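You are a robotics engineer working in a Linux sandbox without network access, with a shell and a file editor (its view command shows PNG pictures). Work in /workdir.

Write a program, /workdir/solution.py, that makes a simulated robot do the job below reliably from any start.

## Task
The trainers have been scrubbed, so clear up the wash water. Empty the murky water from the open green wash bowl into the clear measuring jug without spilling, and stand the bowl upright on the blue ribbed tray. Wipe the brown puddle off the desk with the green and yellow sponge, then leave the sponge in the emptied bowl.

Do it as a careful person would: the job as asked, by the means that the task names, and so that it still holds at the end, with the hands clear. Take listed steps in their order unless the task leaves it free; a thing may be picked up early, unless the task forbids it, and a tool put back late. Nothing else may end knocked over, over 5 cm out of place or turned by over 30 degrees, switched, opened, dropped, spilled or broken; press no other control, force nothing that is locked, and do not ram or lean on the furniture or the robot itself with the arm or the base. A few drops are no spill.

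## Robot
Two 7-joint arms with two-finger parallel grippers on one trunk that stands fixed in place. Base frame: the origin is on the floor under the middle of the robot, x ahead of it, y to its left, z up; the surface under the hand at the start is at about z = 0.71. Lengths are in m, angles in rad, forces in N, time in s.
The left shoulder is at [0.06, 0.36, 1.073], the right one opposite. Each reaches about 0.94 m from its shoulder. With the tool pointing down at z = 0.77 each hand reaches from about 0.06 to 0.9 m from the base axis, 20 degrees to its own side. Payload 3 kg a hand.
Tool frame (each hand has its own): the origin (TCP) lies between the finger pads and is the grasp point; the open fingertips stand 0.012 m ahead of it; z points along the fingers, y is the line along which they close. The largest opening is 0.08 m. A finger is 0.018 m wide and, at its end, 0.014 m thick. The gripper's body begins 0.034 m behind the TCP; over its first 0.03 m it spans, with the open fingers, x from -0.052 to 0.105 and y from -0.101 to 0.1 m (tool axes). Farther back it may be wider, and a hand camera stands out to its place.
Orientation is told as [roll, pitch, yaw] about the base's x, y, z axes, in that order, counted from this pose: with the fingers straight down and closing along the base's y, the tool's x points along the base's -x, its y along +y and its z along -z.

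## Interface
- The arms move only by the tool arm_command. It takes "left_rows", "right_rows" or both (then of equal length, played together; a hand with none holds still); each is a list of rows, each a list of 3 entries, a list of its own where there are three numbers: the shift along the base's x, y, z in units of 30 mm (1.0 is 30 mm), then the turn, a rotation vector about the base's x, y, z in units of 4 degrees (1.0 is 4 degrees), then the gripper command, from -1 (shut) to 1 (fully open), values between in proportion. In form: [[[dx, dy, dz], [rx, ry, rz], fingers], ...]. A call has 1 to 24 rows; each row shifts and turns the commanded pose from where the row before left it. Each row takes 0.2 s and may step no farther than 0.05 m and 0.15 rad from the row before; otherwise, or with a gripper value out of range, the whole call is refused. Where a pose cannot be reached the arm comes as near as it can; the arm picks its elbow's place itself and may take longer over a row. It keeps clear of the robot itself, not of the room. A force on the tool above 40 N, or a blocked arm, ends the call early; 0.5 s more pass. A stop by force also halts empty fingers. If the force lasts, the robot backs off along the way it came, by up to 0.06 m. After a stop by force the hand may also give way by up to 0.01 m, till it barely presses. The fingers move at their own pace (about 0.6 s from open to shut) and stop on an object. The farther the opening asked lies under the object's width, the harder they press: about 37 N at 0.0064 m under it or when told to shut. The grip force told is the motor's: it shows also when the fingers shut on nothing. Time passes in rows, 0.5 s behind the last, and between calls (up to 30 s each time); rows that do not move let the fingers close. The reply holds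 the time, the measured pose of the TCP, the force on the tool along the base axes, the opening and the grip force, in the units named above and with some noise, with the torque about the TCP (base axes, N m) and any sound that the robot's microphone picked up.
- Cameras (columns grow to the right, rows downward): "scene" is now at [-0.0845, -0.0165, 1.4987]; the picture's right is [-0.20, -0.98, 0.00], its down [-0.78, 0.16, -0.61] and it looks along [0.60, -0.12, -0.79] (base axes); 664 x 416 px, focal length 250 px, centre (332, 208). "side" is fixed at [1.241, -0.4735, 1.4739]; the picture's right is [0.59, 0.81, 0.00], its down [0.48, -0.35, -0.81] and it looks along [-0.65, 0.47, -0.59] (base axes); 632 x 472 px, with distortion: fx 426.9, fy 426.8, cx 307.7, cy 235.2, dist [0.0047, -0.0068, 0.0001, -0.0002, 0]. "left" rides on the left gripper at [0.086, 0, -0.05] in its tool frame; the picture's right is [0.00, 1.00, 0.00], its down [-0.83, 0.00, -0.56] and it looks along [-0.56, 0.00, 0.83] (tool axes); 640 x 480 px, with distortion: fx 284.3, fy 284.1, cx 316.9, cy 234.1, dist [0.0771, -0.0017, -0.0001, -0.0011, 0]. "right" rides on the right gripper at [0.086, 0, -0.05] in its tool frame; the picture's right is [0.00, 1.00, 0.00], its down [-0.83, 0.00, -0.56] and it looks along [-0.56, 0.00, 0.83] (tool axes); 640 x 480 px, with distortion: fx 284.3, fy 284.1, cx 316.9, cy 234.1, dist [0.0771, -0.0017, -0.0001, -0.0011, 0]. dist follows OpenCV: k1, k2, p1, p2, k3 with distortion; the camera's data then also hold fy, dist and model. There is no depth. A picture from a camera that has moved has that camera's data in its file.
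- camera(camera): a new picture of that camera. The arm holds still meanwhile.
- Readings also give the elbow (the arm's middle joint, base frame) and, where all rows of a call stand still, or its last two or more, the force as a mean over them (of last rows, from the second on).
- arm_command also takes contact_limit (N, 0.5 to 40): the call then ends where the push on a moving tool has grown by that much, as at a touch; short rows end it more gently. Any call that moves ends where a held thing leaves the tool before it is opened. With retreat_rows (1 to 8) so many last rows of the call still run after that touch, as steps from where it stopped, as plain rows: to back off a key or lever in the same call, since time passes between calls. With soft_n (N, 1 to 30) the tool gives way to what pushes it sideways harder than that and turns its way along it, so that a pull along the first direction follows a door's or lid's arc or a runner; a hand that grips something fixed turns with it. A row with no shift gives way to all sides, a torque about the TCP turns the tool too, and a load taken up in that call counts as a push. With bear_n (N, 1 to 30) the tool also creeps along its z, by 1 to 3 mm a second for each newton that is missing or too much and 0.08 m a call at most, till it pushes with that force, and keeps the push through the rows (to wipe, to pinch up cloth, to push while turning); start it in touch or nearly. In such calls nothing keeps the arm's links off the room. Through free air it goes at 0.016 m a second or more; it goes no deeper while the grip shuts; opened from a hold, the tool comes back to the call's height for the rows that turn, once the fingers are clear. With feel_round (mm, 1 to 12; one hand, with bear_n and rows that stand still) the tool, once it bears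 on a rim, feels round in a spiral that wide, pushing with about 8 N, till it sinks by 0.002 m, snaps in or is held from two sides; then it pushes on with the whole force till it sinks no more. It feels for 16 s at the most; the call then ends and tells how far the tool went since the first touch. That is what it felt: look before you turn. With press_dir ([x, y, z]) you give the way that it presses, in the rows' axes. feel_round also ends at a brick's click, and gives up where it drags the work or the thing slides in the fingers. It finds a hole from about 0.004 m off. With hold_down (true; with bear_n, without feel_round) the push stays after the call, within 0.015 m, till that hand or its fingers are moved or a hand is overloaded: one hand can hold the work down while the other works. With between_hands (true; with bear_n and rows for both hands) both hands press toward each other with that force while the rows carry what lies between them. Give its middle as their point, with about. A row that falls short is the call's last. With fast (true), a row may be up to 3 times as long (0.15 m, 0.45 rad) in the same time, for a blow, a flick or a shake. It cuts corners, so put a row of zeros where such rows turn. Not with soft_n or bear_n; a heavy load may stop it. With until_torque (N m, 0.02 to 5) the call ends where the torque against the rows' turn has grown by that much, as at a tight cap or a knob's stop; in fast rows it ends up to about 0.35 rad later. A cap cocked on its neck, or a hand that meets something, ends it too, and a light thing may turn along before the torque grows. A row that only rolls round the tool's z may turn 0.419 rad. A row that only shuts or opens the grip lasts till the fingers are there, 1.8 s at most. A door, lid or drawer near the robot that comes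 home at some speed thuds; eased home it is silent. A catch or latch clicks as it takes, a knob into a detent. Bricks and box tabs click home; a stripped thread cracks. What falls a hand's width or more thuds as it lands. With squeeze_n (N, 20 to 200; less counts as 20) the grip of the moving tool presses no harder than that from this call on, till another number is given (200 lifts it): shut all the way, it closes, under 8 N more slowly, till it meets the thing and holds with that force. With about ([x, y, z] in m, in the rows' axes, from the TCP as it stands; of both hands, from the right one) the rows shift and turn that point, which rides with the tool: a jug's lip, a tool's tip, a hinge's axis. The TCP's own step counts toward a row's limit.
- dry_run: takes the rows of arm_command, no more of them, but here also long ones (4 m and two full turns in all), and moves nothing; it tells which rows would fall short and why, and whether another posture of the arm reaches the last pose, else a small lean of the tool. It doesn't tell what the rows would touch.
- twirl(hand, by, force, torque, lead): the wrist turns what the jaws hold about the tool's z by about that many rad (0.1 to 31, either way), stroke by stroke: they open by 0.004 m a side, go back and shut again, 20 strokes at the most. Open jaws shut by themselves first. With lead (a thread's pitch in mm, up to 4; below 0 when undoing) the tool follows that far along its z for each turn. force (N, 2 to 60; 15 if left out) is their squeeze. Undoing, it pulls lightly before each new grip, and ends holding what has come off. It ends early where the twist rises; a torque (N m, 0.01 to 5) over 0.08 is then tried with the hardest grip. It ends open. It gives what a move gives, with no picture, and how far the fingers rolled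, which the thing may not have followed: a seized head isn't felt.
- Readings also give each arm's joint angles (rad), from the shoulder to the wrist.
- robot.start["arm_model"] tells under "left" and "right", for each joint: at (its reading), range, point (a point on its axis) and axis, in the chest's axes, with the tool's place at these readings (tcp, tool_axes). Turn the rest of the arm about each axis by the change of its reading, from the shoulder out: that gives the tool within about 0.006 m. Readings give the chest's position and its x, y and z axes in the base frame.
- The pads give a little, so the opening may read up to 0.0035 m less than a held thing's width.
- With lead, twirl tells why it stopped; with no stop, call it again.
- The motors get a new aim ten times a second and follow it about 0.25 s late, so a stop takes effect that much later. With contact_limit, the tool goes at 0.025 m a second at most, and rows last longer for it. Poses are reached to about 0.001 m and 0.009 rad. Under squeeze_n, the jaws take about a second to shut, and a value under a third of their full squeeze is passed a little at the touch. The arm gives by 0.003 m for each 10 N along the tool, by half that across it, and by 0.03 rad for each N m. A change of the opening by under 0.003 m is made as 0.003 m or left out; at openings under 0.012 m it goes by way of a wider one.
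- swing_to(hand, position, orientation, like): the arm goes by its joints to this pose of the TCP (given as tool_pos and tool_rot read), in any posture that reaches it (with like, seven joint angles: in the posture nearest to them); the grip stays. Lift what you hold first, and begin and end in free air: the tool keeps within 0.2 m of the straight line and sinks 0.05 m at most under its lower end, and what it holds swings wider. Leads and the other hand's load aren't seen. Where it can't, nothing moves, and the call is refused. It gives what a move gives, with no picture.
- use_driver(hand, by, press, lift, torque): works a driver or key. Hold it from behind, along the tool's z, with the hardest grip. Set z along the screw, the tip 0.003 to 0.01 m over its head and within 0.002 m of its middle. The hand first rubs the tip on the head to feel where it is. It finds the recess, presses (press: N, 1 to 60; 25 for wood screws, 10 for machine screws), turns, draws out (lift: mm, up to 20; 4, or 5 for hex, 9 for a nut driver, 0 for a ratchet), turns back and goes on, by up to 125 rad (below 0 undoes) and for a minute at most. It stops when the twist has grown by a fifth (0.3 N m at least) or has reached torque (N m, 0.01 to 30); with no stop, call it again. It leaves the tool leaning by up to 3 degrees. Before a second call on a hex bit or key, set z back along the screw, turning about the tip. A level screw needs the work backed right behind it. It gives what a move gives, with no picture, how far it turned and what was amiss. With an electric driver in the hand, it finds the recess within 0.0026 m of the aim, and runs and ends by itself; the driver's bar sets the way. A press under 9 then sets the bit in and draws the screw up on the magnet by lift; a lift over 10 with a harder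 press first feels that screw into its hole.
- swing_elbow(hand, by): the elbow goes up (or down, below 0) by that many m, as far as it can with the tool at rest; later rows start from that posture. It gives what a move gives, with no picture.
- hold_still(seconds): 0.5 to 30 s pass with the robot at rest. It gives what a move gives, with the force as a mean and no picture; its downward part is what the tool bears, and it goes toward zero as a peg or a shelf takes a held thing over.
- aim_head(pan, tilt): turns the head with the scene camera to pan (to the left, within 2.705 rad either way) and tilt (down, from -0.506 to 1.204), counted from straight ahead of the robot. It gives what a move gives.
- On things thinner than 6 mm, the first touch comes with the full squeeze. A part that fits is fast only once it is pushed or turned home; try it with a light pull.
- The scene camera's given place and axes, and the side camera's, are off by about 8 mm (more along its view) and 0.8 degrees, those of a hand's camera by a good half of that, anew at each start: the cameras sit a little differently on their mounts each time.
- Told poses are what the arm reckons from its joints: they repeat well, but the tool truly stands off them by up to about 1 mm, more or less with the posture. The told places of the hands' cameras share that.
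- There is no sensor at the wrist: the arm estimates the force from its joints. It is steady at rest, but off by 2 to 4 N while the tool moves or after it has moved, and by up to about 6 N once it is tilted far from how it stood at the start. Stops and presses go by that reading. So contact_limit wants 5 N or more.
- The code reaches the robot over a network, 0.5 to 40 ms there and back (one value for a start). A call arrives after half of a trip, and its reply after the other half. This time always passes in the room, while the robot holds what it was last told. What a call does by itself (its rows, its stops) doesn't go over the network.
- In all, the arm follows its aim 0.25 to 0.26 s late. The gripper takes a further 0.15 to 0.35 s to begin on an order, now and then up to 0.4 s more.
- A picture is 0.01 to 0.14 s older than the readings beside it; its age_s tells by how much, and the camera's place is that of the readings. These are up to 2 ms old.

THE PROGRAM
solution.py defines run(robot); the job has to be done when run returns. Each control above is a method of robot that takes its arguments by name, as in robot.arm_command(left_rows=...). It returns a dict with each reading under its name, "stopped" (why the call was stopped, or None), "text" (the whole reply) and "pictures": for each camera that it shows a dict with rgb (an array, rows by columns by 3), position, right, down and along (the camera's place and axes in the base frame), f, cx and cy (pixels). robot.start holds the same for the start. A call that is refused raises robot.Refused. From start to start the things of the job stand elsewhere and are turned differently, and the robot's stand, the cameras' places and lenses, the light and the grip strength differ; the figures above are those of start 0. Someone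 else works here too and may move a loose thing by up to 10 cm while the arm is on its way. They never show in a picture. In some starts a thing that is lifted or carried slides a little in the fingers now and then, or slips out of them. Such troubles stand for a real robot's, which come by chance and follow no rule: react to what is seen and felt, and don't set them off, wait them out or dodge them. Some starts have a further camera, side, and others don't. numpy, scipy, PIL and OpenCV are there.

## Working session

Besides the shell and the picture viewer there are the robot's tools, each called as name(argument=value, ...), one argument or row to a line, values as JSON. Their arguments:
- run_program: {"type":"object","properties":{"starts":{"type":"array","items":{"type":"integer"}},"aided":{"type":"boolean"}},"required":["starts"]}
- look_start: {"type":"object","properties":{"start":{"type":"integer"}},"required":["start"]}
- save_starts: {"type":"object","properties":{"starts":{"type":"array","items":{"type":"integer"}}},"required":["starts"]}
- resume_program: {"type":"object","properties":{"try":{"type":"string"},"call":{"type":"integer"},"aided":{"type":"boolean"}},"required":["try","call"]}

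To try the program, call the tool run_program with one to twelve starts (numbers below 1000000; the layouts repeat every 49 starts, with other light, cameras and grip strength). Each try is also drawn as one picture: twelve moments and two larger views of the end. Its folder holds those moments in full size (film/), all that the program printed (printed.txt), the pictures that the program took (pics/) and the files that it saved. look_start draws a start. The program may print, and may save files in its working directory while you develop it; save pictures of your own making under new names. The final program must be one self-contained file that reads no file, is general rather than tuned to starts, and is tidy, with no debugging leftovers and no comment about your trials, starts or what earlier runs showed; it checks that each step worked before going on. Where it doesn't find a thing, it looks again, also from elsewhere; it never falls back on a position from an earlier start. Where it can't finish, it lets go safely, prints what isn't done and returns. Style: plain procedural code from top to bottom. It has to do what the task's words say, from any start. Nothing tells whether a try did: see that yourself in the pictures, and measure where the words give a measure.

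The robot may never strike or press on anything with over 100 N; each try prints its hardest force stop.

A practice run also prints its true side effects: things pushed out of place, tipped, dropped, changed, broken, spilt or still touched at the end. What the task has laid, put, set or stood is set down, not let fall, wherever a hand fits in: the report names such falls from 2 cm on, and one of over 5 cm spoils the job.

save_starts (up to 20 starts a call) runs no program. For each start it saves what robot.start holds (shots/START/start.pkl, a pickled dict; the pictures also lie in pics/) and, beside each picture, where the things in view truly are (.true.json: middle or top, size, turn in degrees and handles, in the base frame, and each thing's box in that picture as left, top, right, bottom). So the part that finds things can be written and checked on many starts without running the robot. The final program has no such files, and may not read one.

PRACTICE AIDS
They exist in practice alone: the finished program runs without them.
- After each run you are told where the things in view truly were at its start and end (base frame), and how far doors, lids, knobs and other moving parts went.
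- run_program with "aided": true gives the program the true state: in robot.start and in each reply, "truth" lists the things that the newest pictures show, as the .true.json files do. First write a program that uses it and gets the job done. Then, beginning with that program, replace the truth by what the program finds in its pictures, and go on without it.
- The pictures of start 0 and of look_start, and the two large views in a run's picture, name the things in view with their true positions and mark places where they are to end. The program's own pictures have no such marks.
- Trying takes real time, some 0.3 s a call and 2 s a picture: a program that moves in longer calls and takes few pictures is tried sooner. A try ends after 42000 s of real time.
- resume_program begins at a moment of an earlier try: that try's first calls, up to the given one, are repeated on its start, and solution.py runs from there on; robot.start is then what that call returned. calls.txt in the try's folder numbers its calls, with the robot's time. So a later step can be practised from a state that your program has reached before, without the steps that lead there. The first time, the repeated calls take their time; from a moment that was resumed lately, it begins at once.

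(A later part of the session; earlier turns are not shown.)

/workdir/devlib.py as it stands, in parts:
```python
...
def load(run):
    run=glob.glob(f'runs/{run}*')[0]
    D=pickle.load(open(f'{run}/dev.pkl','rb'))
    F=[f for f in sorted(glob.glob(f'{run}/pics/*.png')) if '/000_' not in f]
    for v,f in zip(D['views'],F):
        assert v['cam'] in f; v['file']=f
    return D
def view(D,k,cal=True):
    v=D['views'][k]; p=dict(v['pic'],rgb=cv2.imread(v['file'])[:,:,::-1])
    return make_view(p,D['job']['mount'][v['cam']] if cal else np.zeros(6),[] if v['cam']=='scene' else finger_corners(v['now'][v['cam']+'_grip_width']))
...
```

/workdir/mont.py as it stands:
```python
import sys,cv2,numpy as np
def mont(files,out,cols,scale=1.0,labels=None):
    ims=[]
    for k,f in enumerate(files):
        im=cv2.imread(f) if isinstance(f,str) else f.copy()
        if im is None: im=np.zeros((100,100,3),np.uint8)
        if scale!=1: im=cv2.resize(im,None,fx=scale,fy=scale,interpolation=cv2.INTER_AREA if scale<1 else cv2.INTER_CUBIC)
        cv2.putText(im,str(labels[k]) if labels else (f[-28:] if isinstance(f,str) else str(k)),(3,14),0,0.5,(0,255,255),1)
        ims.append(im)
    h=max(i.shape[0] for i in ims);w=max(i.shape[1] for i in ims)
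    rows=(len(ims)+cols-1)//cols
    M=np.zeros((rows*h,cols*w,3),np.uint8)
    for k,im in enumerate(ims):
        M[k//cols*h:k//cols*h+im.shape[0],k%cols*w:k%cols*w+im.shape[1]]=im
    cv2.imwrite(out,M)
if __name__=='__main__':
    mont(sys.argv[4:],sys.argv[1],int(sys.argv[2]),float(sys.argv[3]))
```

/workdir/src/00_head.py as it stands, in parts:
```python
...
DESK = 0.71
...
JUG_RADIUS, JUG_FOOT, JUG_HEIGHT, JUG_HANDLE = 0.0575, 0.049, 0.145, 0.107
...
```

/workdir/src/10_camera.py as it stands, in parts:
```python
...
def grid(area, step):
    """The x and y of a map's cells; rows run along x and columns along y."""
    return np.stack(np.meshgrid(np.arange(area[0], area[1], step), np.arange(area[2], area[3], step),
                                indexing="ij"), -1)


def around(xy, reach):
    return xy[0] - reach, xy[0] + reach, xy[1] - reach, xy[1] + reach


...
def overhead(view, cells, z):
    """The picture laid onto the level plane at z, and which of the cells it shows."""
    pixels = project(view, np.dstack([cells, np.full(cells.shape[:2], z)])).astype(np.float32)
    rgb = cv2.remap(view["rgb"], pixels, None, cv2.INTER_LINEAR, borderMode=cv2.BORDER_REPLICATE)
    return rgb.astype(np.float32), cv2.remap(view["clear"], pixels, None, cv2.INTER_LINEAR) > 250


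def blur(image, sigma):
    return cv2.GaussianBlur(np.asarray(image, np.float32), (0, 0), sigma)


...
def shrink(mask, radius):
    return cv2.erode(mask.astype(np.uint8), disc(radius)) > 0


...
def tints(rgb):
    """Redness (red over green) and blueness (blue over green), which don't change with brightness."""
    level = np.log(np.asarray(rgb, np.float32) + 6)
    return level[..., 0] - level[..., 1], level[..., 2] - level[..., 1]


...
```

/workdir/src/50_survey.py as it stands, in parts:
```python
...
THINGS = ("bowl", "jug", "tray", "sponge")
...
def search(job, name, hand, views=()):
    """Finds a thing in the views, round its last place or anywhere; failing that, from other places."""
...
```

```bash
cd /workdir && grep -v "^ extend\|rim score\|oblong score" runs/024_start62/log.txt | cut -c1-170 | sed -n 38,200p
```

```text
 find sponge 12 {'at': [0.6179, -0.3782], 'heading': 58.0}
 brown [(2328, [0.622, -0.055]), (5, [0.841, -0.245])]
LOOK 14 scene note_head_offsets 52.8
 find bowl 1 {'at': [0.8838, 0.3836]}
 find jug 1 {'at': [0.6718, 0.3138]}
 find tray 1 None
 find sponge 1 {'at': [0.6315, -0.3884], 'heading': 58.0}
== take_bowl 52.8
  play left 18  t 64.8 [0.8068, 0.4807, 0.9416] [-13.0, -0.0, 30.0] F [-1.2, 0.2, 0.5] T [-0.18, -0.09, 0.27] w 0.0479 0.1 q [-0.31, 0.76, 0.16, 1.31, 0.13, 1.01, 0.25]  
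  play left 4  t 66.1 [0.8161, 0.4624, 0.8533] [-13.0, 0.0, 30.0] F [0.1, 1.6, 1.5] T [-0.07, 0.06, 0.1] w 0.0479 0.1 q [-0.28, 0.9, 0.15, 1.3, 0.13, 0.88, 0.26]  
LOOK 15 left take_bowl 66.1
 find bowl 1 {'at': [0.8628, 0.3821]}
LOOK 16 scene seen_by_head 66.1
 find jug 1 {'at': [0.6713, 0.3142]}
  play left 3  t 67.3 [0.8205, 0.4565, 0.8198] [-13.0, -0.0, 30.0] F [-0.6, 1.9, 1.5] T [-0.22, 0.08, 0.33] w 0.0479 0.1 q [-0.26, 0.97, 0.14, 1.25, 0.13, 0.84, 0.25]  
  play left 23 {'contact_limit': 6} t 73.2 [0.8244, 0.4466, 0.7761] [-13.0, 0.0, 30.0] F [0.1, 0.7, -0.9] T [0.01, 0.04, 0.34] w 0.0479 0.0 q [-0.24, 1.07, 0.14, 1.2, 0.1
  play left 5  t 75.3 [0.825, 0.4463, 0.7761] [-14.0, 0.0, 30.0] F [0.1, -0.4, 0.9] T [-0.45, -0.13, 0.13] w 0.0042 39.2 q [-0.25, 1.07, 0.15, 1.2, 0.13, 0.8, 0.26]  
LOOK 17 left lift_bowl 75.3
 rim_in_fingers slide 3 roll -1.5
  play left 3  t 76.4 [0.8249, 0.4477, 0.8045] [-12.0, 0.0, 30.0] F [-0.9, 0.7, -4.0] T [0.27, 0.21, 0.13] w 0.0042 39.5 q [-0.23, 1.02, 0.13, 1.22, 0.12, 0.85, 0.28]  
  play left 8  t 78.5 [0.8251, 0.4476, 0.8869] [-13.0, 0.0, 30.0] F [-1.0, 1.2, -5.1] T [0.12, 0.06, 0.17] w 0.0042 39.0 q [-0.25, 0.88, 0.14, 1.25, 0.13, 0.95, 0.28]  
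  play left 3  t 79.7 [0.8254, 0.447, 0.9146] [-13.0, -0.0, 30.0] F [0.0, 1.0, -4.1] T [0.11, 0.33, 0.19] w 0.0042 38.7 q [-0.25, 0.83, 0.14, 1.25, 0.13, 0.98, 0.3]  
  play left 4  t 81.0 [0.825, 0.4474, 0.9528] [-13.0, -0.0, 30.0] F [-1.2, 0.3, -6.8] T [0.2, 0.16, 0.23] w 0.0042 39.3 q [-0.25, 0.79, 0.13, 1.22, 0.13, 1.05, 0.31]  
LOOK 18 left lift_bowl 81.0
 rim_in_fingers slide 5 roll -3.0
== pour 81.0
  play left 17  t 85.1 [0.6781, 0.5035, 0.9538] [-13.0, 0.0, -7.0] F [0.4, 0.8, -4.8] T [0.26, -0.02, 0.18] w 0.0042 39.2 q [-0.49, 0.44, 0.24, 1.78, 0.13, 1.03, -0.46]  
LOOK 19 scene seen_by_head 85.1
 find jug 1 {'at': [0.6685, 0.3165]}
LOOK 20 left line_up_with_jug 85.1
 rim_in_fingers slide 1 roll 0.0
  play left 6  t 86.9 [0.6705, 0.4543, 0.9322] [-13.0, -0.0, -7.0] F [-1.3, 2.1, -3.9] T [0.27, -0.1, 0.11] w 0.0042 39.1 q [-0.44, 0.42, 0.26, 1.88, 0.14, 0.94, -0.41]  
  play left 10  t 89.6 [0.6703, 0.4512, 0.9751] [9.0, -0.0, -7.0] F [-0.5, 0.6, -4.7] T [0.38, -0.18, 0.27] w 0.0042 39.5 q [-0.26, 0.3, 0.15, 1.95, -0.26, 0.88, -0.07]  
LOOK 21 scene seen_by_head 89.6
 find jug 1 {'at': [0.6672, 0.3095]}
LOOK 22 left line_up_with_jug 89.6
 rim_in_fingers slide 2 roll -1.5
  play left 24  t 95.1 [0.655, 0.3196, 1.027] [83.0, 0.0, -7.0] F [-0.1, 1.0, 0.3] T [-0.04, -0.08, 0.26] w 0.0038 39.0 q [0.35, 0.49, 0.08, 1.82, -1.29, 1.73, 0.79]  
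  play left 3  t 96.2 [0.6531, 0.3036, 1.0259] [90.0, -0.0, -7.0] F [-1.2, 0.1, 0.6] T [-0.2, -0.02, 0.18] w 0.0038 38.9 q [0.37, 0.55, 0.11, 1.79, -1.36, 1.85, 0.81]  
  play left 24  t 104.0 [0.671, 0.4547, 0.9325] [-13.0, -0.0, -7.0] F [-0.3, -0.3, -0.2] T [0.19, -0.03, 0.02] w 0.0038 39.1 q [-0.44, 0.42, 0.26, 1.88, 0.14, 0.93, -0.41
  play left 4  t 105.3 [0.6767, 0.5046, 0.9521] [-13.0, 0.0, -7.0] F [-2.0, 0.4, -2.0] T [0.03, -0.27, 0.39] w 0.0038 38.9 q [-0.49, 0.44, 0.23, 1.78, 0.13, 1.03, -0.47] 
LOOK 23 left pour 105.3
 rim_in_fingers slide 2 roll 0.0
 water 0.00
== stand_bowl 105.3
  play left 18  t 109.8 [0.5437, 0.2506, 0.9529] [-13.0, 0.0, -38.0] F [-0.8, 1.2, 1.0] T [-0.03, -0.03, 0.22] w 0.0038 39.1 q [-0.29, 0.08, 0.46, 2.3, 0.21, 0.9, -0.64] 
  play left 18  t 113.9 [0.4117, -0.0019, 0.9514] [-13.0, 0.0, -70.0] F [0.9, 1.9, -0.4] T [-0.16, 0.41, 0.14] w 0.0038 39.0 q [0.04, 0.12, 0.72, 2.27, 0.16, 0.89, -0.58]
LOOK 24 scene seen_by_head 113.9
 find tray 1 None
  play right 10  t 116.5 [0.5498, -0.2995, 1.1801] [-0.0, 0.0, 90.0] F [-0.7, -1.4, 0.0] T [0.27, -0.16, -0.18] w 0.0802 0.1 q [0.08, -0.22, 0.04, 2.03, 0.01, 1.33, -1.46
LOOK 25 right views_from 116.5
  play right 13  t 119.7 [0.6203, -0.3605, 1.0999] [-0.0, -0.0, 30.0] F [-1.5, 1.3, 0.8] T [-0.11, -0.16, -0.01] w 0.0802 0.1 q [-0.02, 0.02, 0.02, 1.97, 0.0, 1.15, -0.52
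LOOK 26 right views_from 119.7
  play right 9  t 122.1 [0.4202, -0.4196, 1.1504] [-0.0, 0.0, 45.0] F [0.0, 1.5, 0.2] T [-0.16, -0.02, -0.14] w 0.0802 0.1 q [-0.08, -0.62, -0.06, 2.45, -0.04, 1.31, -0.9
 find tray 2 {'at': [0.3421, -0.0452], 'heading': -84.0}
  play left 9  t 124.5 [0.4114, -0.0025, 0.8226] [-13.0, 0.0, -70.0] F [-1.3, 0.4, 0.7] T [0.06, -0.23, 0.36] w 0.0038 39.1 q [0.1, 0.45, 0.63, 2.3, -0.12, 0.59, -0.43]  
LOOK 27 left stand_bowl 124.5
 rim_in_fingers slide 2 roll 0.0
  play left 3  t 125.6 [0.4114, -0.0021, 0.8025] [-13.0, 0.0, -70.0] F [-1.5, 0.4, 1.1] T [-0.04, -0.24, 0.37] w 0.0038 39.1 q [0.13, 0.5, 0.59, 2.29, -0.15, 0.55, -0.41]
  play left 16 {'contact_limit': 6} t 128.4 [0.4119, -0.0021, 0.7852] [-13.0, -0.0, -70.0] F [0.7, 1.3, 3.4] T [-0.18, 0.16, 0.3] w 0.0038 39.2 q [0.14, 0.55, 0.56, 2.28,
  play left 5  t 130.3 [0.4117, -0.0021, 0.7857] [-13.0, -0.0, -70.0] F [-0.4, 1.6, 1.4] T [-0.15, -0.24, 0.36] w 0.0483 0.0 q [0.15, 0.55, 0.56, 2.29, -0.18, 0.51, -0.41
  play left 6  t 132.0 [0.4279, 0.0051, 0.8634] [-13.0, -0.0, -70.0] F [0.5, 0.2, 0.5] T [0.11, 0.1, 0.17] w 0.0483 0.2 q [0.03, 0.36, 0.69, 2.29, -0.04, 0.68, -0.5]  
LOOK 28 left stand_bowl 132.0
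 find bowl 1 {'at': [0.3414, -0.0281]}
  play left 6  t 133.8 [0.4281, 0.0047, 1.013] [-13.0, -0.0, -70.0] F [-0.1, 1.2, 0.2] T [-0.1, -0.02, 0.3] w 0.0483 0.0 q [-0.07, 0.02, 0.78, 2.19, 0.21, 1.05, -0.63]  
  play left 18  t 137.9 [0.42, 0.4203, 1.1498] [0.0, 0.0, -45.0] F [0.5, 0.1, 0.2] T [-0.08, -0.05, 0.1] w 0.0802 0.1 q [-0.4, -0.63, 0.19, 2.45, 0.11, 1.31, -1.06]  
== take_sponge 137.9
== look_again 137.9
  play right 10  t 140.5 [0.5401, -0.3203, 1.1595] [0.0, -15.0, -0.0] F [-2.4, -1.3, 2.0] T [0.18, -0.28, 0.02] w 0.0802 0.0 q [-0.16, -0.4, 0.22, 2.33, 0.09, 0.95, 0.02]
LOOK 29 right views_from 140.5
  play right 3  t 141.7 [0.56, -0.267, 1.1804] [0.0, -15.0, 0.0] F [-1.4, -0.9, 0.4] T [0.17, -0.18, -0.12] w 0.0802 0.1 q [-0.13, -0.33, 0.3, 2.2, 0.07, 1.0, 0.13]  
LOOK 30 right views_from 141.7
  play right 7  t 143.6 [0.49, -0.2665, 1.1401] [0.0, 14.0, 0.0] F [-0.8, 0.3, -1.1] T [-0.01, -0.13, -0.02] w 0.0802 0.1 q [-0.12, -0.22, 0.29, 2.09, 0.1, 1.51, 0.13]  
LOOK 31 right views_from 143.6
  play right 3  t 144.8 [0.4646, -0.3203, 1.1295] [-0.0, 14.0, -0.0] F [1.5, 0.0, 0.3] T [0.04, 0.1, -0.14] w 0.0802 0.0 q [-0.16, -0.32, 0.22, 2.22, 0.08, 1.49, 0.03]  
LOOK 32 right views_from 144.8
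  play right 10  t 147.4 [0.4203, -0.4199, 1.1508] [-0.0, -0.0, 45.0] F [0.5, -0.5, -0.1] T [0.15, 0.04, -0.12] w 0.0802 0.1 q [-0.1, -0.62, -0.05, 2.45, -0.03, 1.3, -0.9
 find sponge 4 {'at': [0.6179, -0.3792], 'heading': 58.0}
  play right 12  t 151.4 [0.6183, -0.3795, 0.9382] [-0.0, 0.0, 58.0] F [-0.7, 0.7, 0.9] T [-0.09, -0.1, -0.15] w 0.0802 0.3 q [-0.02, 0.21, -0.02, 2.17, 0.0, 0.76, -1.05]
  play right 5  t 152.9 [0.6174, -0.3789, 0.8281] [0.0, -0.0, 58.0] F [0.5, -0.3, 0.4] T [0.01, 0.02, -0.16] w 0.0802 0.0 q [-0.03, 0.43, -0.0, 2.19, 0.01, 0.53, -1.06]  
LOOK 33 right take_sponge 152.9
 find sponge 1 {'at': [0.6188, -0.3786], 'heading': 58.0}
  play right 3  t 154.1 [0.6189, -0.3788, 0.7826] [0.0, -0.0, 58.0] F [0.5, -1.2, 1.4] T [0.26, -0.06, -0.07] w 0.0802 0.1 q [-0.03, 0.54, -0.0, 2.16, 0.01, 0.44, -1.06] 
  play right 23 {'contact_limit': 6} t 159.2 [0.6188, -0.3782, 0.7395] [-0.0, 0.0, 58.0] F [-0.8, -0.2, 2.0] T [0.22, -0.17, -0.01] w 0.0802 0.2 q [-0.02, 0.65, -0.01, 2.
  play right 5  t 161.3 [0.6192, -0.3781, 0.7405] [-0.0, 0.0, 58.0] F [0.2, 0.2, 3.9] T [0.04, -0.04, 0.0] w 0.0384 7.2 q [-0.02, 0.65, -0.01, 2.13, 0.0, 0.37, -1.04]  
  play right 3  t 162.9 [0.6183, -0.3786, 0.7769] [-0.0, 0.0, 58.0] F [0.4, -1.2, -0.1] T [0.14, 0.07, -0.09] w 0.0399 5.8 q [-0.03, 0.55, -0.0, 2.16, 0.0, 0.43, -1.05]  
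== wipe 162.9
LOOK 34 scene seen_by_head 162.9
 find jug 1 {'at': [0.6672, 0.3146]}
LOOK 35 scene seen_by_head 162.9
 find tray 1 None
  play right 3  t 164.5 [0.6186, -0.3785, 0.7938] [-0.0, 0.0, 58.0] F [-0.8, 1.5, 0.7] T [-0.07, -0.07, -0.23] w 0.0399 5.5 q [-0.03, 0.51, 0.0, 2.17, 0.0, 0.46, -1.04]  
  play right 21  t 169.2 [0.6205, -0.0552, 0.7939] [0.0, 0.0, 90.0] F [0.0, -0.1, -0.2] T [0.01, -0.03, -0.15] w 0.0399 5.9 q [0.36, 0.68, 0.14, 1.85, -0.15, 0.62, -0.97]
  play right 4  t 170.5 [0.619, -0.055, 0.7443] [-0.0, 0.0, 90.0] F [-1.0, 1.7, 1.4] T [-0.27, -0.15, 0.01] w 0.0399 5.8 q [0.38, 0.79, 0.12, 1.82, -0.18, 0.54, -0.96]  
  play right 6 {'bear_n': 6} t 172.2 [0.6194, -0.0547, 0.7398] [-0.0, 0.0, 90.0] F [-1.8, 0.5, 4.2] T [-0.08, -0.17, -0.07] w 0.0403 6.1 q [0.38, 0.8, 0.12, 1.82, -0.18, 
  play right 24 {'bear_n': 6} t 177.5 [0.6283, -0.0556, 0.7343] [0.0, 0.0, 90.0] F [-4.8, -0.9, 7.5] T [0.15, -0.11, -0.12] w 0.0395 7.2 q [0.36, 0.83, 0.14, 1.77, -0.19,
  play right 15 {'bear_n': 6} t 181.1 [0.6191, -0.0552, 0.7349] [0.0, 0.0, 90.0] F [-5.2, -1.8, 5.2] T [0.19, -0.21, 0.0] w 0.0395 7.2 q [0.35, 0.81, 0.14, 1.8, -0.2, 0.5
  play right 7  t 183.0 [0.62, -0.0556, 0.8325] [0.0, 0.0, 90.0] F [-1.0, -0.4, 1.0] T [0.03, -0.1, -0.15] w 0.0391 5.3 q [0.32, 0.61, 0.19, 1.87, -0.17, 0.68, -0.96]  
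  play right 8  t 185.1 [0.6224, -0.0201, 0.9502] [0.0, 0.0, 90.0] F [-1.7, 1.2, -0.4] T [-0.13, -0.31, -0.13] w 0.0391 5.9 q [0.34, 0.46, 0.23, 1.76, -0.13, 0.93, -0.95]
LOOK 36 right brown_remains 185.1
 brown [(29, [0.555, -0.066])]
LOOK 37 scene seen_by_head 185.1
 find jug 1 {'at': [0.6668, 0.3149]}
LOOK 38 scene seen_by_head 185.1
 find tray 1 None
  play right 3  t 186.6 [0.6224, -0.0203, 0.9499] [0.0, 0.0, 90.0] F [-1.7, 1.4, -0.2] T [-0.14, -0.31, -0.12] w 0.0391 6.0 q [0.34, 0.46, 0.23, 1.76, -0.13, 0.93, -0.95]
  play right 12  t 189.5 [0.5542, -0.0658, 0.794] [-0.0, -0.0, 120.0] F [-1.1, -0.6, -0.7] T [0.21, -0.18, -0.04] w 0.0391 5.8 q [0.25, 0.56, 0.27, 2.1, -0.29, 0.5, -1.36
  play right 4  t 190.8 [0.5545, -0.0662, 0.7439] [0.0, 0.0, 120.0] F [0.2, -0.6, 1.4] T [0.04, -0.04, -0.11] w 0.0391 5.6 q [0.29, 0.68, 0.22, 2.06, -0.34, 0.44, -1.33] 
  play right 6 {'bear_n': 6} t 192.5 [0.5551, -0.0657, 0.7395] [0.0, 0.0, 120.0] F [-1.1, -1.7, 4.7] T [0.15, -0.15, 0.07] w 0.0391 6.9 q [0.29, 0.7, 0.22, 2.05, -0.35, 0
  play right 24 {'bear_n': 6} t 197.8 [0.5781, -0.0531, 0.7349] [0.0, -0.0, 120.0] F [-2.6, -3.1, 4.9] T [0.16, -0.02, -0.02] w 0.0395 7.6 q [0.28, 0.76, 0.23, 1.94, -0.3
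  play right 11 {'bear_n': 6} t 200.5 [0.5554, -0.0658, 0.734] [0.0, 0.0, 120.0] F [-3.3, -3.0, 7.5] T [0.02, 0.0, -0.15] w 0.0395 6.8 q [0.28, 0.71, 0.22, 2.05, -0.37, 0
  play right 7  t 202.4 [0.5552, -0.0651, 0.8318] [-0.0, 0.0, 120.0] F [0.2, -0.9, -0.2] T [0.13, -0.09, -0.19] w 0.0391 5.7 q [0.2, 0.48, 0.33, 2.12, -0.28, 0.58, -1.37]
  play right 9  t 204.8 [0.6055, -0.0247, 0.9497] [-0.0, -0.0, 120.0] F [-0.6, -1.2, 0.1] T [0.05, -0.15, -0.17] w 0.0391 5.9 q [0.2, 0.43, 0.39, 1.84, -0.2, 0.91, -1.42]
LOOK 39 right brown_remains 204.8
 brown []
== leave_sponge 204.8
LOOK 40 scene seen_by_head 204.8
 find bowl 1 {'at': [0.3517, -0.0309]}
  play right 3  t 206.1 [0.6055, -0.0249, 0.9497] [-0.0, 0.0, 120.0] F [-0.5, -1.1, 0.1] T [0.03, -0.14, -0.19] w 0.0391 5.7 q [0.2, 0.43, 0.39, 1.84, -0.2, 0.91, -1.42] 
  play right 18  t 210.2 [0.341, -0.0285, 0.887] [0.0, 0.0, 120.0] F [-1.8, -1.7, 0.6] T [0.31, -0.27, 0.05] w 0.0391 5.5 q [0.3, 0.02, 0.56, 2.61, -0.02, 0.52, -1.21]  
LOOK 41 scene seen_by_head 210.2
 find bowl 1 None
  play right 6  t 211.9 [0.3412, -0.0283, 0.8054] [0.0, -0.0, 120.0] F [-1.5, -1.5, 0.9] T [0.34, -0.22, 0.06] w 0.0391 5.8 q [0.38, 0.29, 0.41, 2.59, -0.37, 0.31, -0.96]
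  play right 15 {'contact_limit': 6} t 215.4 [0.3414, -0.0284, 0.7757] [0.0, -0.0, 120.0] F [-0.5, 0.1, 0.8] T [0.1, -0.18, -0.01] w 0.0391 5.9 q [0.46, 0.38, 0.31, 2.56,
  play right 5  t 217.3 [0.3414, -0.0285, 0.7757] [0.0, -0.0, 120.0] F [-0.5, 0.3, 0.8] T [0.09, -0.18, -0.01] w 0.0722 0.1 q [0.46, 0.38, 0.31, 2.56, -0.47, 0.25, -0.88]
  play right 11  t 220.1 [0.3411, -0.0277, 0.9464] [-0.0, -0.0, 120.0] F [-0.3, -1.1, 1.6] T [0.06, -0.18, -0.12] w 0.0722 0.1 q [0.29, -0.16, 0.59, 2.59, 0.14, 0.69, -1.
LOOK 42 right leave_sponge 220.1
  play right 18  t 224.2 [0.4201, -0.4203, 1.1489] [0.0, 0.0, 45.0] F [-1.4, 1.0, 1.5] T [0.08, -0.16, -0.13] w 0.0722 0.1 q [-0.25, -0.61, 0.07, 2.45, 0.04, 1.31, -1.0] 
 find sponge 1 {'at': [0.3442, -0.0283], 'heading': -62.0}
```

```bash
cd /workdir && cat devlib.py && ls runs | wc -l && ls runs/024_start62/pics | head -8 && ls shots/3 shots/3/pics && cat shots/3/pics/000_scene.true.json | head -c 1500; du -sh runs; df -h /workdir | tail -1
```

```text
import pickle,glob,types,time,os
exec(''.join(open(f).read() for f in sorted(glob.glob('src/*.py'))))
from mont import mont
np.set_printoptions(suppress=True,precision=4,linewidth=180)
def load(run):
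    run=glob.glob(f'runs/{run}*')[0]
    D=pickle.load(open(f'{run}/dev.pkl','rb'))
    F=[f for f in sorted(glob.glob(f'{run}/pics/*.png')) if '/000_' not in f]
    for v,f in zip(D['views'],F):
        assert v['cam'] in f; v['file']=f
    return D
def view(D,k,cal=True):
    v=D['views'][k]; p=dict(v['pic'],rgb=cv2.imread(v['file'])[:,:,::-1])
    return make_view(p,D['job']['mount'][v['cam']] if cal else np.zeros(6),[] if v['cam']=='scene' else finger_corners(v['now'][v['cam']+'_grip_width']))
def tru(D,k,name):
    for t in D['views'][k]['truth'] or []:
        if t['name']==name: return t
def job_at(D,k):
    return dict(D['job'],robot=types.SimpleNamespace(start={'arm_model':D['arm_model']}),now=dict(D['views'][k]['now']))
def cloud_image(P,marks=(),s=0.003):
    P=P[np.argsort(P[:,2])]; im=np.zeros((int(1.05/s),int(1.5/s),3),np.uint8)
    for p,c in zip(P,cv2.applyColorMap(np.clip((P[:,2]-0.71)/0.3*255,0,255).astype(np.uint8)[:,None],cv2.COLORMAP_JET)[:,0]):
        cv2.circle(im,(int((0.7-p[1])/s),int((1.2-p[0])/s)),1,[int(x) for x in c],-1)
    for c,r in marks: cv2.circle(im,(int((0.7-c[1])/s),int((1.2-c[0])/s)),int(r/s),(255,255,255),1)
    return im
def explain(job,hand,field,poses,load=NO_POINTS):
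    joints=np.array([job['now'][hand+'_joint angles']]); last=tool_pose(job,hand)
    limits=np.array(job["robot"].start["arm_model"][hand]["range"]); limits[3,0]=.55
    body=np.concatenate([HAND_POINTS,load])
    for p in poses:
        for sh in np.linspace(0,1,7)[1:]:
            g=between(last,p,sh)[None]; joints,ok,fa=reach(job,hand,joints,g); P=placed(g,body)[0]; d=distances(field,P)
            if sh in(.5,1): print('   ',g[0,:3,3].round(3),'ok' if ok[0] else 'MISS','room %.0f at %s %s'%(d.min()*1e3,P[d.argmin()].round(3),'load' if d.argmin()>=len(HAND_POINTS) else 'hand'),'arm %.0f'%((distances(field,fa).min()-LINK_RADIUS)*1e3),'x %.2f'%P[:,0].min(),'play %.2f'%np.minimum(joints-limits[:,0],limits[:,1]-joints).min(),joints[0].round(2))
        last=p
79
000_left.json
000_left.png
000_right.json
000_right.png
000_scene.json
000_scene.png
000_side.json
000_side.png
shots/3:
pics
start.pkl

shots/3/pics:
000_left.json
000_left.png
000_left.true.json
000_right.json
000_right.png
000_right.true.json
000_scene.json
000_scene.png
000_scene.true.json
000_side.json
000_side.png
000_side.true.json
{"time_s": 0.0, "things": [{"name": "wash bowl", "centre": [0.767, 0.303, 0.755], "size": [0.165, 0.165, 0.089], "yaw": -173.0, "tilt": 0, "foot_top_z": [0.71, 0.799], "box": [234, 92, 280, 133]}, {"name": "measuring jug", "centre": [0.492, 0.28, 0.782], "size": [0.173, 0.12, 0.145], "yaw": -49.0, "tilt": 0, "foot_top_z": [0.71, 0.855], "handles": [[0.545, 0.22, 0.79]], "box": [220, 139, 276, 194]}, {"name": "drying tray", "top": [0.352, -0.051, 0.717], "size": [0.27, 0.3], "yaw": -92.0}, {"name": "sponge", "centre": [0.66, -0.399, 0.726], "corners": [[0.714, -0.402, 0.727], [0.642, -0.348, 0.739], [0.606, -0.396, 0.713], [0.678, -0.45, 0.713]], "top_z": 0.742, "box": [431, 131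, 459, 158]}, {"name": "sticker", "centre": [0.662, -0.18, 0.71], "size": [0.048, 0.025, 0.0], "yaw": -81.0, "tilt": 0, "foot_top_z": [0.71, 0.71], "box": [378, 143, 392, 149]}, {"name": "black tin lid", "centre": [0.508, -0.335, 0.727], "size": [0.076, 0.074, 0.011], "yaw": -90.0, "tilt": 0, "foot_top_z": [0.721, 0.732], "box": [423, 167, 446, 186]}]}1.4G	runs
/dev/vda        252G  3.0G   79G   4% /
```

```bash
cd /workdir && cat > t13.py <<'E'
from devlib import *
import sys
rows=[]
for r in sorted(glob.glob('runs/*/dev.pkl')):
    run=r.split('/')[1]
    try: D=load(run)
    except Exception as e: continue
    J=D['job']; V=D['views']
    if len(V)<15 or V[14]['who']!='note_head_offsets' or 'puddle' not in J: continue
    L=open(f'runs/{run}/log.txt').read()
    import re
    def first(n):
        m=re.search(rf" find {n} 12 (\{{.*\}})",L); return eval(m.group(1)) if m else None
    P={n:first(n) for n in THINGS}
    if not all(P.values()): continue
    out={}
    for cam,ks in (('left',range(0,7)),('right',range(7,14)),('scene',[14])):
        acc={}
        for k in ks:
            v=view(D,k)
            def samp(name,area,z,mask=None):
                c=grid(area,0.003); rgb,sh=overhead(v,c,z)
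                if mask is not None: sh=sh&mask(c)
                if sh.sum()>20: acc.setdefault(name,[]).append(np.stack([*tints(blur(rgb,1)),np.log(rgb.mean(2)+6)],-1)[sh])
            off=np.zeros(2) if cam!='scene' else -J['head offset']['sponge']
            samp('desk',(0.3,0.85,-0.55,0.2),DESK,lambda c:(np.abs(c-P['tray']['at'])>0.19).any(2))
            samp('tray',around(P['tray']['at']+off,0.11),DESK+0.01)
            samp('sponge',around(P['sponge']['at']+off,0.018),DESK+0.032)
            samp('puddle',around(J['puddle'].mean(0)+off,0.012),DESK)
            samp('jug',around(P['jug']['at']+off,0.035),DESK+JUG_HEIGHT)
        out[cam]={n:np.median(np.concatenate(a),0) for n,a in acc.items()}
    rows.append((run,out))
pickle.dump(rows,open('tints.pkl','wb'))
print(len(rows))
E
time python3 t13.py && python3 - <<'E'
import pickle,numpy as np
np.set_printoptions(suppress=True,precision=2,linewidth=180)
R=pickle.load(open('/workdir/tints.pkl','rb'))
seen=set(); R=[r for r in R if not (r[0].split('_')[1] in seen or seen.add(r[0].split('_')[1]))]
print(len(R))
for cam in('left','right','scene'):
  for n in('desk','tray','sponge','puddle','jug'):
    A=np.array([o[cam][n] for _,o in R if n in o[cam]]); Dk=np.array([o[cam]['desk'] for _,o in R if n in o[cam]])
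    print(cam,n,len(A),'mean',A.mean(0),'sd',A.std(0),'min',A.min(0),'max',A.max(0),'| rel sd',(A-Dk).std(0))
for r,o in R:
    if r.endswith(('62','136')): print(r,o)
E
```

```text
52
43
left desk 43 mean [ 0.2  -0.1   4.45] sd [0.05 0.03 0.1 ] min [ 0.08 -0.18  4.26] max [ 0.32 -0.06  4.69] | rel sd [0. 0. 0.]
left tray 43 mean [-0.17  0.04  4.78] sd [0.04 0.02 0.07] min [-0.25 -0.04  4.56] max [-0.04  0.08  4.92] | rel sd [0.04 0.01 0.06]
left sponge 43 mean [-0.24 -0.23  4.62] sd [0.06 0.04 0.1 ] min [-0.4  -0.36  4.37] max [-0.17 -0.16  4.81] | rel sd [0.06 0.04 0.11]
left puddle 43 mean [ 0.96 -0.69  3.19] sd [0.05 0.06 0.08] min [ 0.87 -0.81  2.98] max [ 1.08 -0.53  3.42] | rel sd [0.05 0.06 0.06]
left jug 43 mean [-0.02 -0.04  4.9 ] sd [0.04 0.03 0.13] min [-0.11 -0.09  4.64] max [0.08 0.01 5.16] | rel sd [0.05 0.02 0.13]
right desk 43 mean [ 0.15 -0.07  4.38] sd [0.03 0.02 0.1 ] min [ 0.08 -0.11  4.19] max [ 0.24 -0.02  4.7 ] | rel sd [0. 0. 0.]
right tray 43 mean [-0.21  0.05  4.71] sd [0.03 0.02 0.1 ] min [-0.27  0.01  4.51] max [-0.15  0.1   4.96] | rel sd [0.02 0.01 0.04]
right sponge 43 mean [-0.5  -0.41  4.21] sd [0.04 0.03 0.21] min [-0.59 -0.46  3.74] max [-0.38 -0.34  4.66] | rel sd [0.03 0.03 0.17]
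right puddle 43 mean [ 0.53 -0.82  3.57] sd [0.04 0.04 0.13] min [ 0.45 -0.88  3.33] max [ 0.6  -0.71  3.94] | rel sd [0.02 0.03 0.12]
right jug 41 mean [-0.04 -0.03  5.  ] sd [0.03 0.02 0.14] min [-0.1  -0.09  4.65] max [0.03 0.   5.36] | rel sd [0.02 0.01 0.12]
scene desk 43 mean [ 0.28 -0.1   4.28] sd [0.05 0.03 0.11] min [ 0.18 -0.17  4.01] max [ 0.42 -0.04  4.53] | rel sd [0. 0. 0.]
scene tray 43 mean [-0.18  0.04  4.76] sd [0.04 0.02 0.08] min [-0.26 -0.02  4.49] max [-0.09  0.09  4.91] | rel sd [0.04 0.01 0.08]
scene sponge 43 mean [-0.39 -0.33  4.44] sd [0.04 0.03 0.14] min [-0.49 -0.42  4.13] max [-0.32 -0.28  4.73] | rel sd [0.05 0.02 0.16]
scene puddle 43 mean [ 0.88 -0.62  3.33] sd [0.06 0.05 0.09] min [ 0.76 -0.77  3.14] max [ 1.05 -0.51  3.54] | rel sd [0.07 0.05 0.08]
scene jug 43 mean [-0.02 -0.05  4.78] sd [0.04 0.03 0.1 ] min [-0.1  -0.13  4.5 ] max [0.06 0.01 5.04] | rel sd [0.04 0.02 0.08]
024_start136 {'left': {'desk': array([ 0.32, -0.18,  4.44], dtype=float32), 'sponge': array([-0.25, -0.36,  4.66], dtype=float32), 'puddle': array([ 1.08, -0.75,  3.23], dtype=float32), 'tray': array([-0.04, -0.04,  4.77], dtype=float32), 'jug': array([ 0.08, -0.09,  5.03], dtype=float32)}, 'right': {'desk': array([ 0.19, -0.09,  4.34], dtype=float32), 'sponge': array([-0.44, -0.35,  4.55], dtype=float32), 'puddle': array([ 0.55, -0.83,  3.5 ], dtype=float32), 'tray': array([-0.18,  0.03,  4.7 ], dtype=float32), 'jug': array([-0.03, -0.04,  4.95], dtype=float32)}, 'scene': {'desk': array([ 0.28, -0.09,  4.24], dtype=float32), 'tray': array([-0.19,  0.05,  4.74], dtype=float32), 'sponge': array([-0.39, -0.28,  4.65], dtype=float32), 'puddle': array([ 0.88, -0.61,  3.3 ], dtype=float32), 'jug': array([-0.01, -0.05,  4.78], dtype=float32)}}
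024_start62 {'left': {'desk': array([ 0.27, -0.13,  4.29], dtype=float32), 'puddle': array([ 0.93, -0.67,  3.11], dtype=float32), 'jug': array([-0.02, -0.05,  4.76], dtype=float32), 'tray': array([-0.19,  0.03,  4.65], dtype=float32), 'sponge': array([-0.22, -0.22,  4.56], dtype=float32)}, 'right': {'desk': array([ 0.15, -0.08,  4.29], dtype=float32), 'sponge': array([-0.52, -0.45,  3.89], dtype=float32), 'puddle': array([ 0.51, -0.86,  3.61], dtype=float32), 'tray': array([-0.2 ,  0.04,  4.63], dtype=float32), 'jug': array([-0.03, -0.05,  5.  ], dtype=float32)}, 'scene': {'desk': array([ 0.42, -0.17,  4.12], dtype=float32), 'tray': array([-0.09, -0.02,  4.63], dtype=float32), 'sponge': array([-0.32, -0.42,  4.26], dtype=float32), 'puddle': array([ 0.97, -0.6 ,  3.25], dtype=float32), 'jug': array([ 0.06, -0.13,  4.67], dtype=float32)}}
real	0m21.540s
user	0m16.040s
sys	0m1.879s
```

```bash
cd /workdir && cat > t14.py <<'E'
from devlib import *
R=dict(pickle.load(open('tints.pkl','rb')))
seen=set(); res={}
for run,o in R.items():
    s=run.split('_')[1]
    if s in seen: continue
    seen.add(s); D=load(run)
    for cam,ks in (('left',range(0,7)),('right',range(7,14)),('scene',[14])):
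        S=[]
        for k in ks:
            v=view(D,k); c=grid((0.3,0.85,-0.6,0.2),0.004); rgb,sh=overhead(v,c,DESK)
            S.append(np.stack([*tints(blur(rgb,1)),np.log(rgb.mean(2)+6)],-1)[sh])
        S=np.concatenate(S); E={}
        wood=S[(S[:,0]>0)&(S[:,0]<.6)&(S[:,1]>-.4)]
        E['median']=np.median(S,0); E['wood']=np.median(wood,0)
        E['dark']=np.median(wood[wood[:,2]<np.median(wood[:,2])],0)
        E['red75']=np.median(wood[wood[:,0]>np.median(wood[:,0])],0)
        E['blue']=np.median(S[S[:,1]-S[:,0]>np.percentile(S[:,1]-S[:,0],85)],0)
        # brightest-neutral
        v=view(D,ks[0]); A=np.stack([*tints(blur(v['rgb'],1)),np.log(v['rgb'].mean(2)+6)],-1)
        if cam!='scene':
            F=np.concatenate([np.stack([*tints(blur(view(D,k)['rgb'],1)),np.log(view(D,k)['rgb'].mean(2)+6)],-1)[shrink(view(D,k)['clear']==0,14)] for k in ks[4:]])
            E['finger']=np.median(F[F[:,2]>np.median(F[:,2])],0)
        else:
            F=np.concatenate([A[300:380,20:120].reshape(-1,3),A[300:380,-120:-20].reshape(-1,3)]); E['finger']=np.median(F[F[:,2]>np.median(F[:,2])],0)
        for n,e in E.items(): res.setdefault((cam,n),[]).append((e[:2],o[cam]['tray'][:2],o[cam].get('jug',np.full(3,np.nan))[:2],o[cam]['sponge'][:2]))
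for k,a in res.items():
    a=np.array(a); d=a[:,1:]-a[:,:1]
    print(k,'mean',a[:,0].mean(0).round(3),'sd',a[:,0].std(0).round(3),'rel sd tray/jug/sponge',np.nanstd(d,0).round(3).tolist(),'max',np.nanmax(np.abs(d-np.nanmean(d,0)),0).round(2)[:2].tolist())
E
python3 t14.py | python3 -c "
import sys,re
for l in sys.stdin: print(re.sub(r'(\.\d{3})\d+',r'\1',l),end='')"
```

```text
('left', 'median') mean [ 0.137 -0.076] sd [0.046 0.026] rel sd tray/jug/sponge [[0.032, 0.012], [0.037, 0.018], [0.059, 0.035]] max [[0.079, 0.029], [0.079, 0.039]]
('left', 'wood') mean [ 0.222 -0.097] sd [0.031 0.021] rel sd tray/jug/sponge [[0.037, 0.013], [0.039, 0.017], [0.061, 0.037]] max [[0.109, 0.019], [0.100, 0.039]]
('left', 'dark') mean [ 0.297 -0.125] sd [0.031 0.024] rel sd tray/jug/sponge [[0.021, 0.006], [0.023, 0.016], [0.048, 0.032]] max [[0.070, 0.019], [0.059, 0.039]]
('left', 'red75') mean [ 0.322 -0.119] sd [0.029 0.024] rel sd tray/jug/sponge [[0.025, 0.008], [0.025, 0.014], [0.050, 0.035]] max [[0.079, 0.019], [0.070, 0.029]]
('left', 'blue') mean [-0.175  0.04 ] sd [0.038 0.025] rel sd tray/jug/sponge [[0.004, 0.002], [0.014, 0.018], [0.052, 0.032]] max [[0.009, 0.009], [0.039, 0.039]]
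('left', 'finger') mean [-0.011 -0.036] sd [0.035 0.027] rel sd tray/jug/sponge [[0.017, 0.023], [0.011, 0.015], [0.052, 0.044]] max [[0.04, 0.04], [0.04, 0.06]]
('right', 'median') mean [ 0.111 -0.062] sd [0.03  0.021] rel sd tray/jug/sponge [[0.02, 0.007], [0.022, 0.014], [0.027, 0.029]] max [[0.04, 0.02], [0.05, 0.03]]
('right', 'wood') mean [ 0.197 -0.077] sd [0.016 0.021] rel sd tray/jug/sponge [[0.024, 0.007], [0.021, 0.014], [0.032, 0.029]] max [[0.05, 0.02], [0.06, 0.04]]
('right', 'dark') mean [ 0.279 -0.092] sd [0.02  0.026] rel sd tray/jug/sponge [[0.019, 0.007], [0.017, 0.019], [0.027, 0.03]] max [[0.04, 0.02], [0.04, 0.05]]
('right', 'red75') mean [ 0.286 -0.099] sd [0.02  0.024] rel sd tray/jug/sponge [[0.019, 0.006], [0.016, 0.016], [0.028, 0.029]] max [[0.04, 0.01], [0.04, 0.05]]
('right', 'blue') mean [-0.208  0.047] sd [0.03  0.021] rel sd tray/jug/sponge [[0.004, 0.002], [0.016, 0.017], [0.024, 0.029]] max [[0.01, 0.0], [0.04, 0.04]]
('right', 'finger') mean [-0.009 -0.038] sd [0.021 0.021] rel sd tray/jug/sponge [[0.018, 0.018], [0.01, 0.015], [0.027, 0.031]] max [[0.04, 0.04], [0.03, 0.05]]
('scene', 'median') mean [ 0.187 -0.08 ] sd [0.059 0.028] rel sd tray/jug/sponge [[0.045, 0.012], [0.050, 0.018], [0.054, 0.023]] max [[0.079, 0.050], [0.090, 0.059]]
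('scene', 'wood') mean [ 0.327 -0.099] sd [0.027 0.025] rel sd tray/jug/sponge [[0.028, 0.006], [0.028, 0.014], [0.032, 0.020]] max [[0.079, 0.019], [0.079, 0.050]]
('scene', 'dark') mean [ 0.38  -0.112] sd [0.034 0.031] rel sd tray/jug/sponge [[0.013, 0.008], [0.012, 0.009], [0.017, 0.019]] max [[0.029, 0.019], [0.029, 0.050]]
('scene', 'red75') mean [ 0.388 -0.114] sd [0.031 0.028] rel sd tray/jug/sponge [[0.012, 0.006], [0.012, 0.012], [0.017, 0.018]] max [[0.029, 0.019], [0.029, 0.050]]
('scene', 'blue') mean [-0.184  0.042] sd [0.036 0.024] rel sd tray/jug/sponge [[0.002, 0.001], [0.012, 0.013], [0.017, 0.018]] max [[0.009, 0.0], [0.039, 0.050]]
('scene', 'finger') mean [ 0.002 -0.022] sd [0.032 0.023] rel sd tray/jug/sponge [[0.01, 0.008], [0.009, 0.016], [0.017, 0.021]] max [[0.03, 0.03], [0.03, 0.06]]
```

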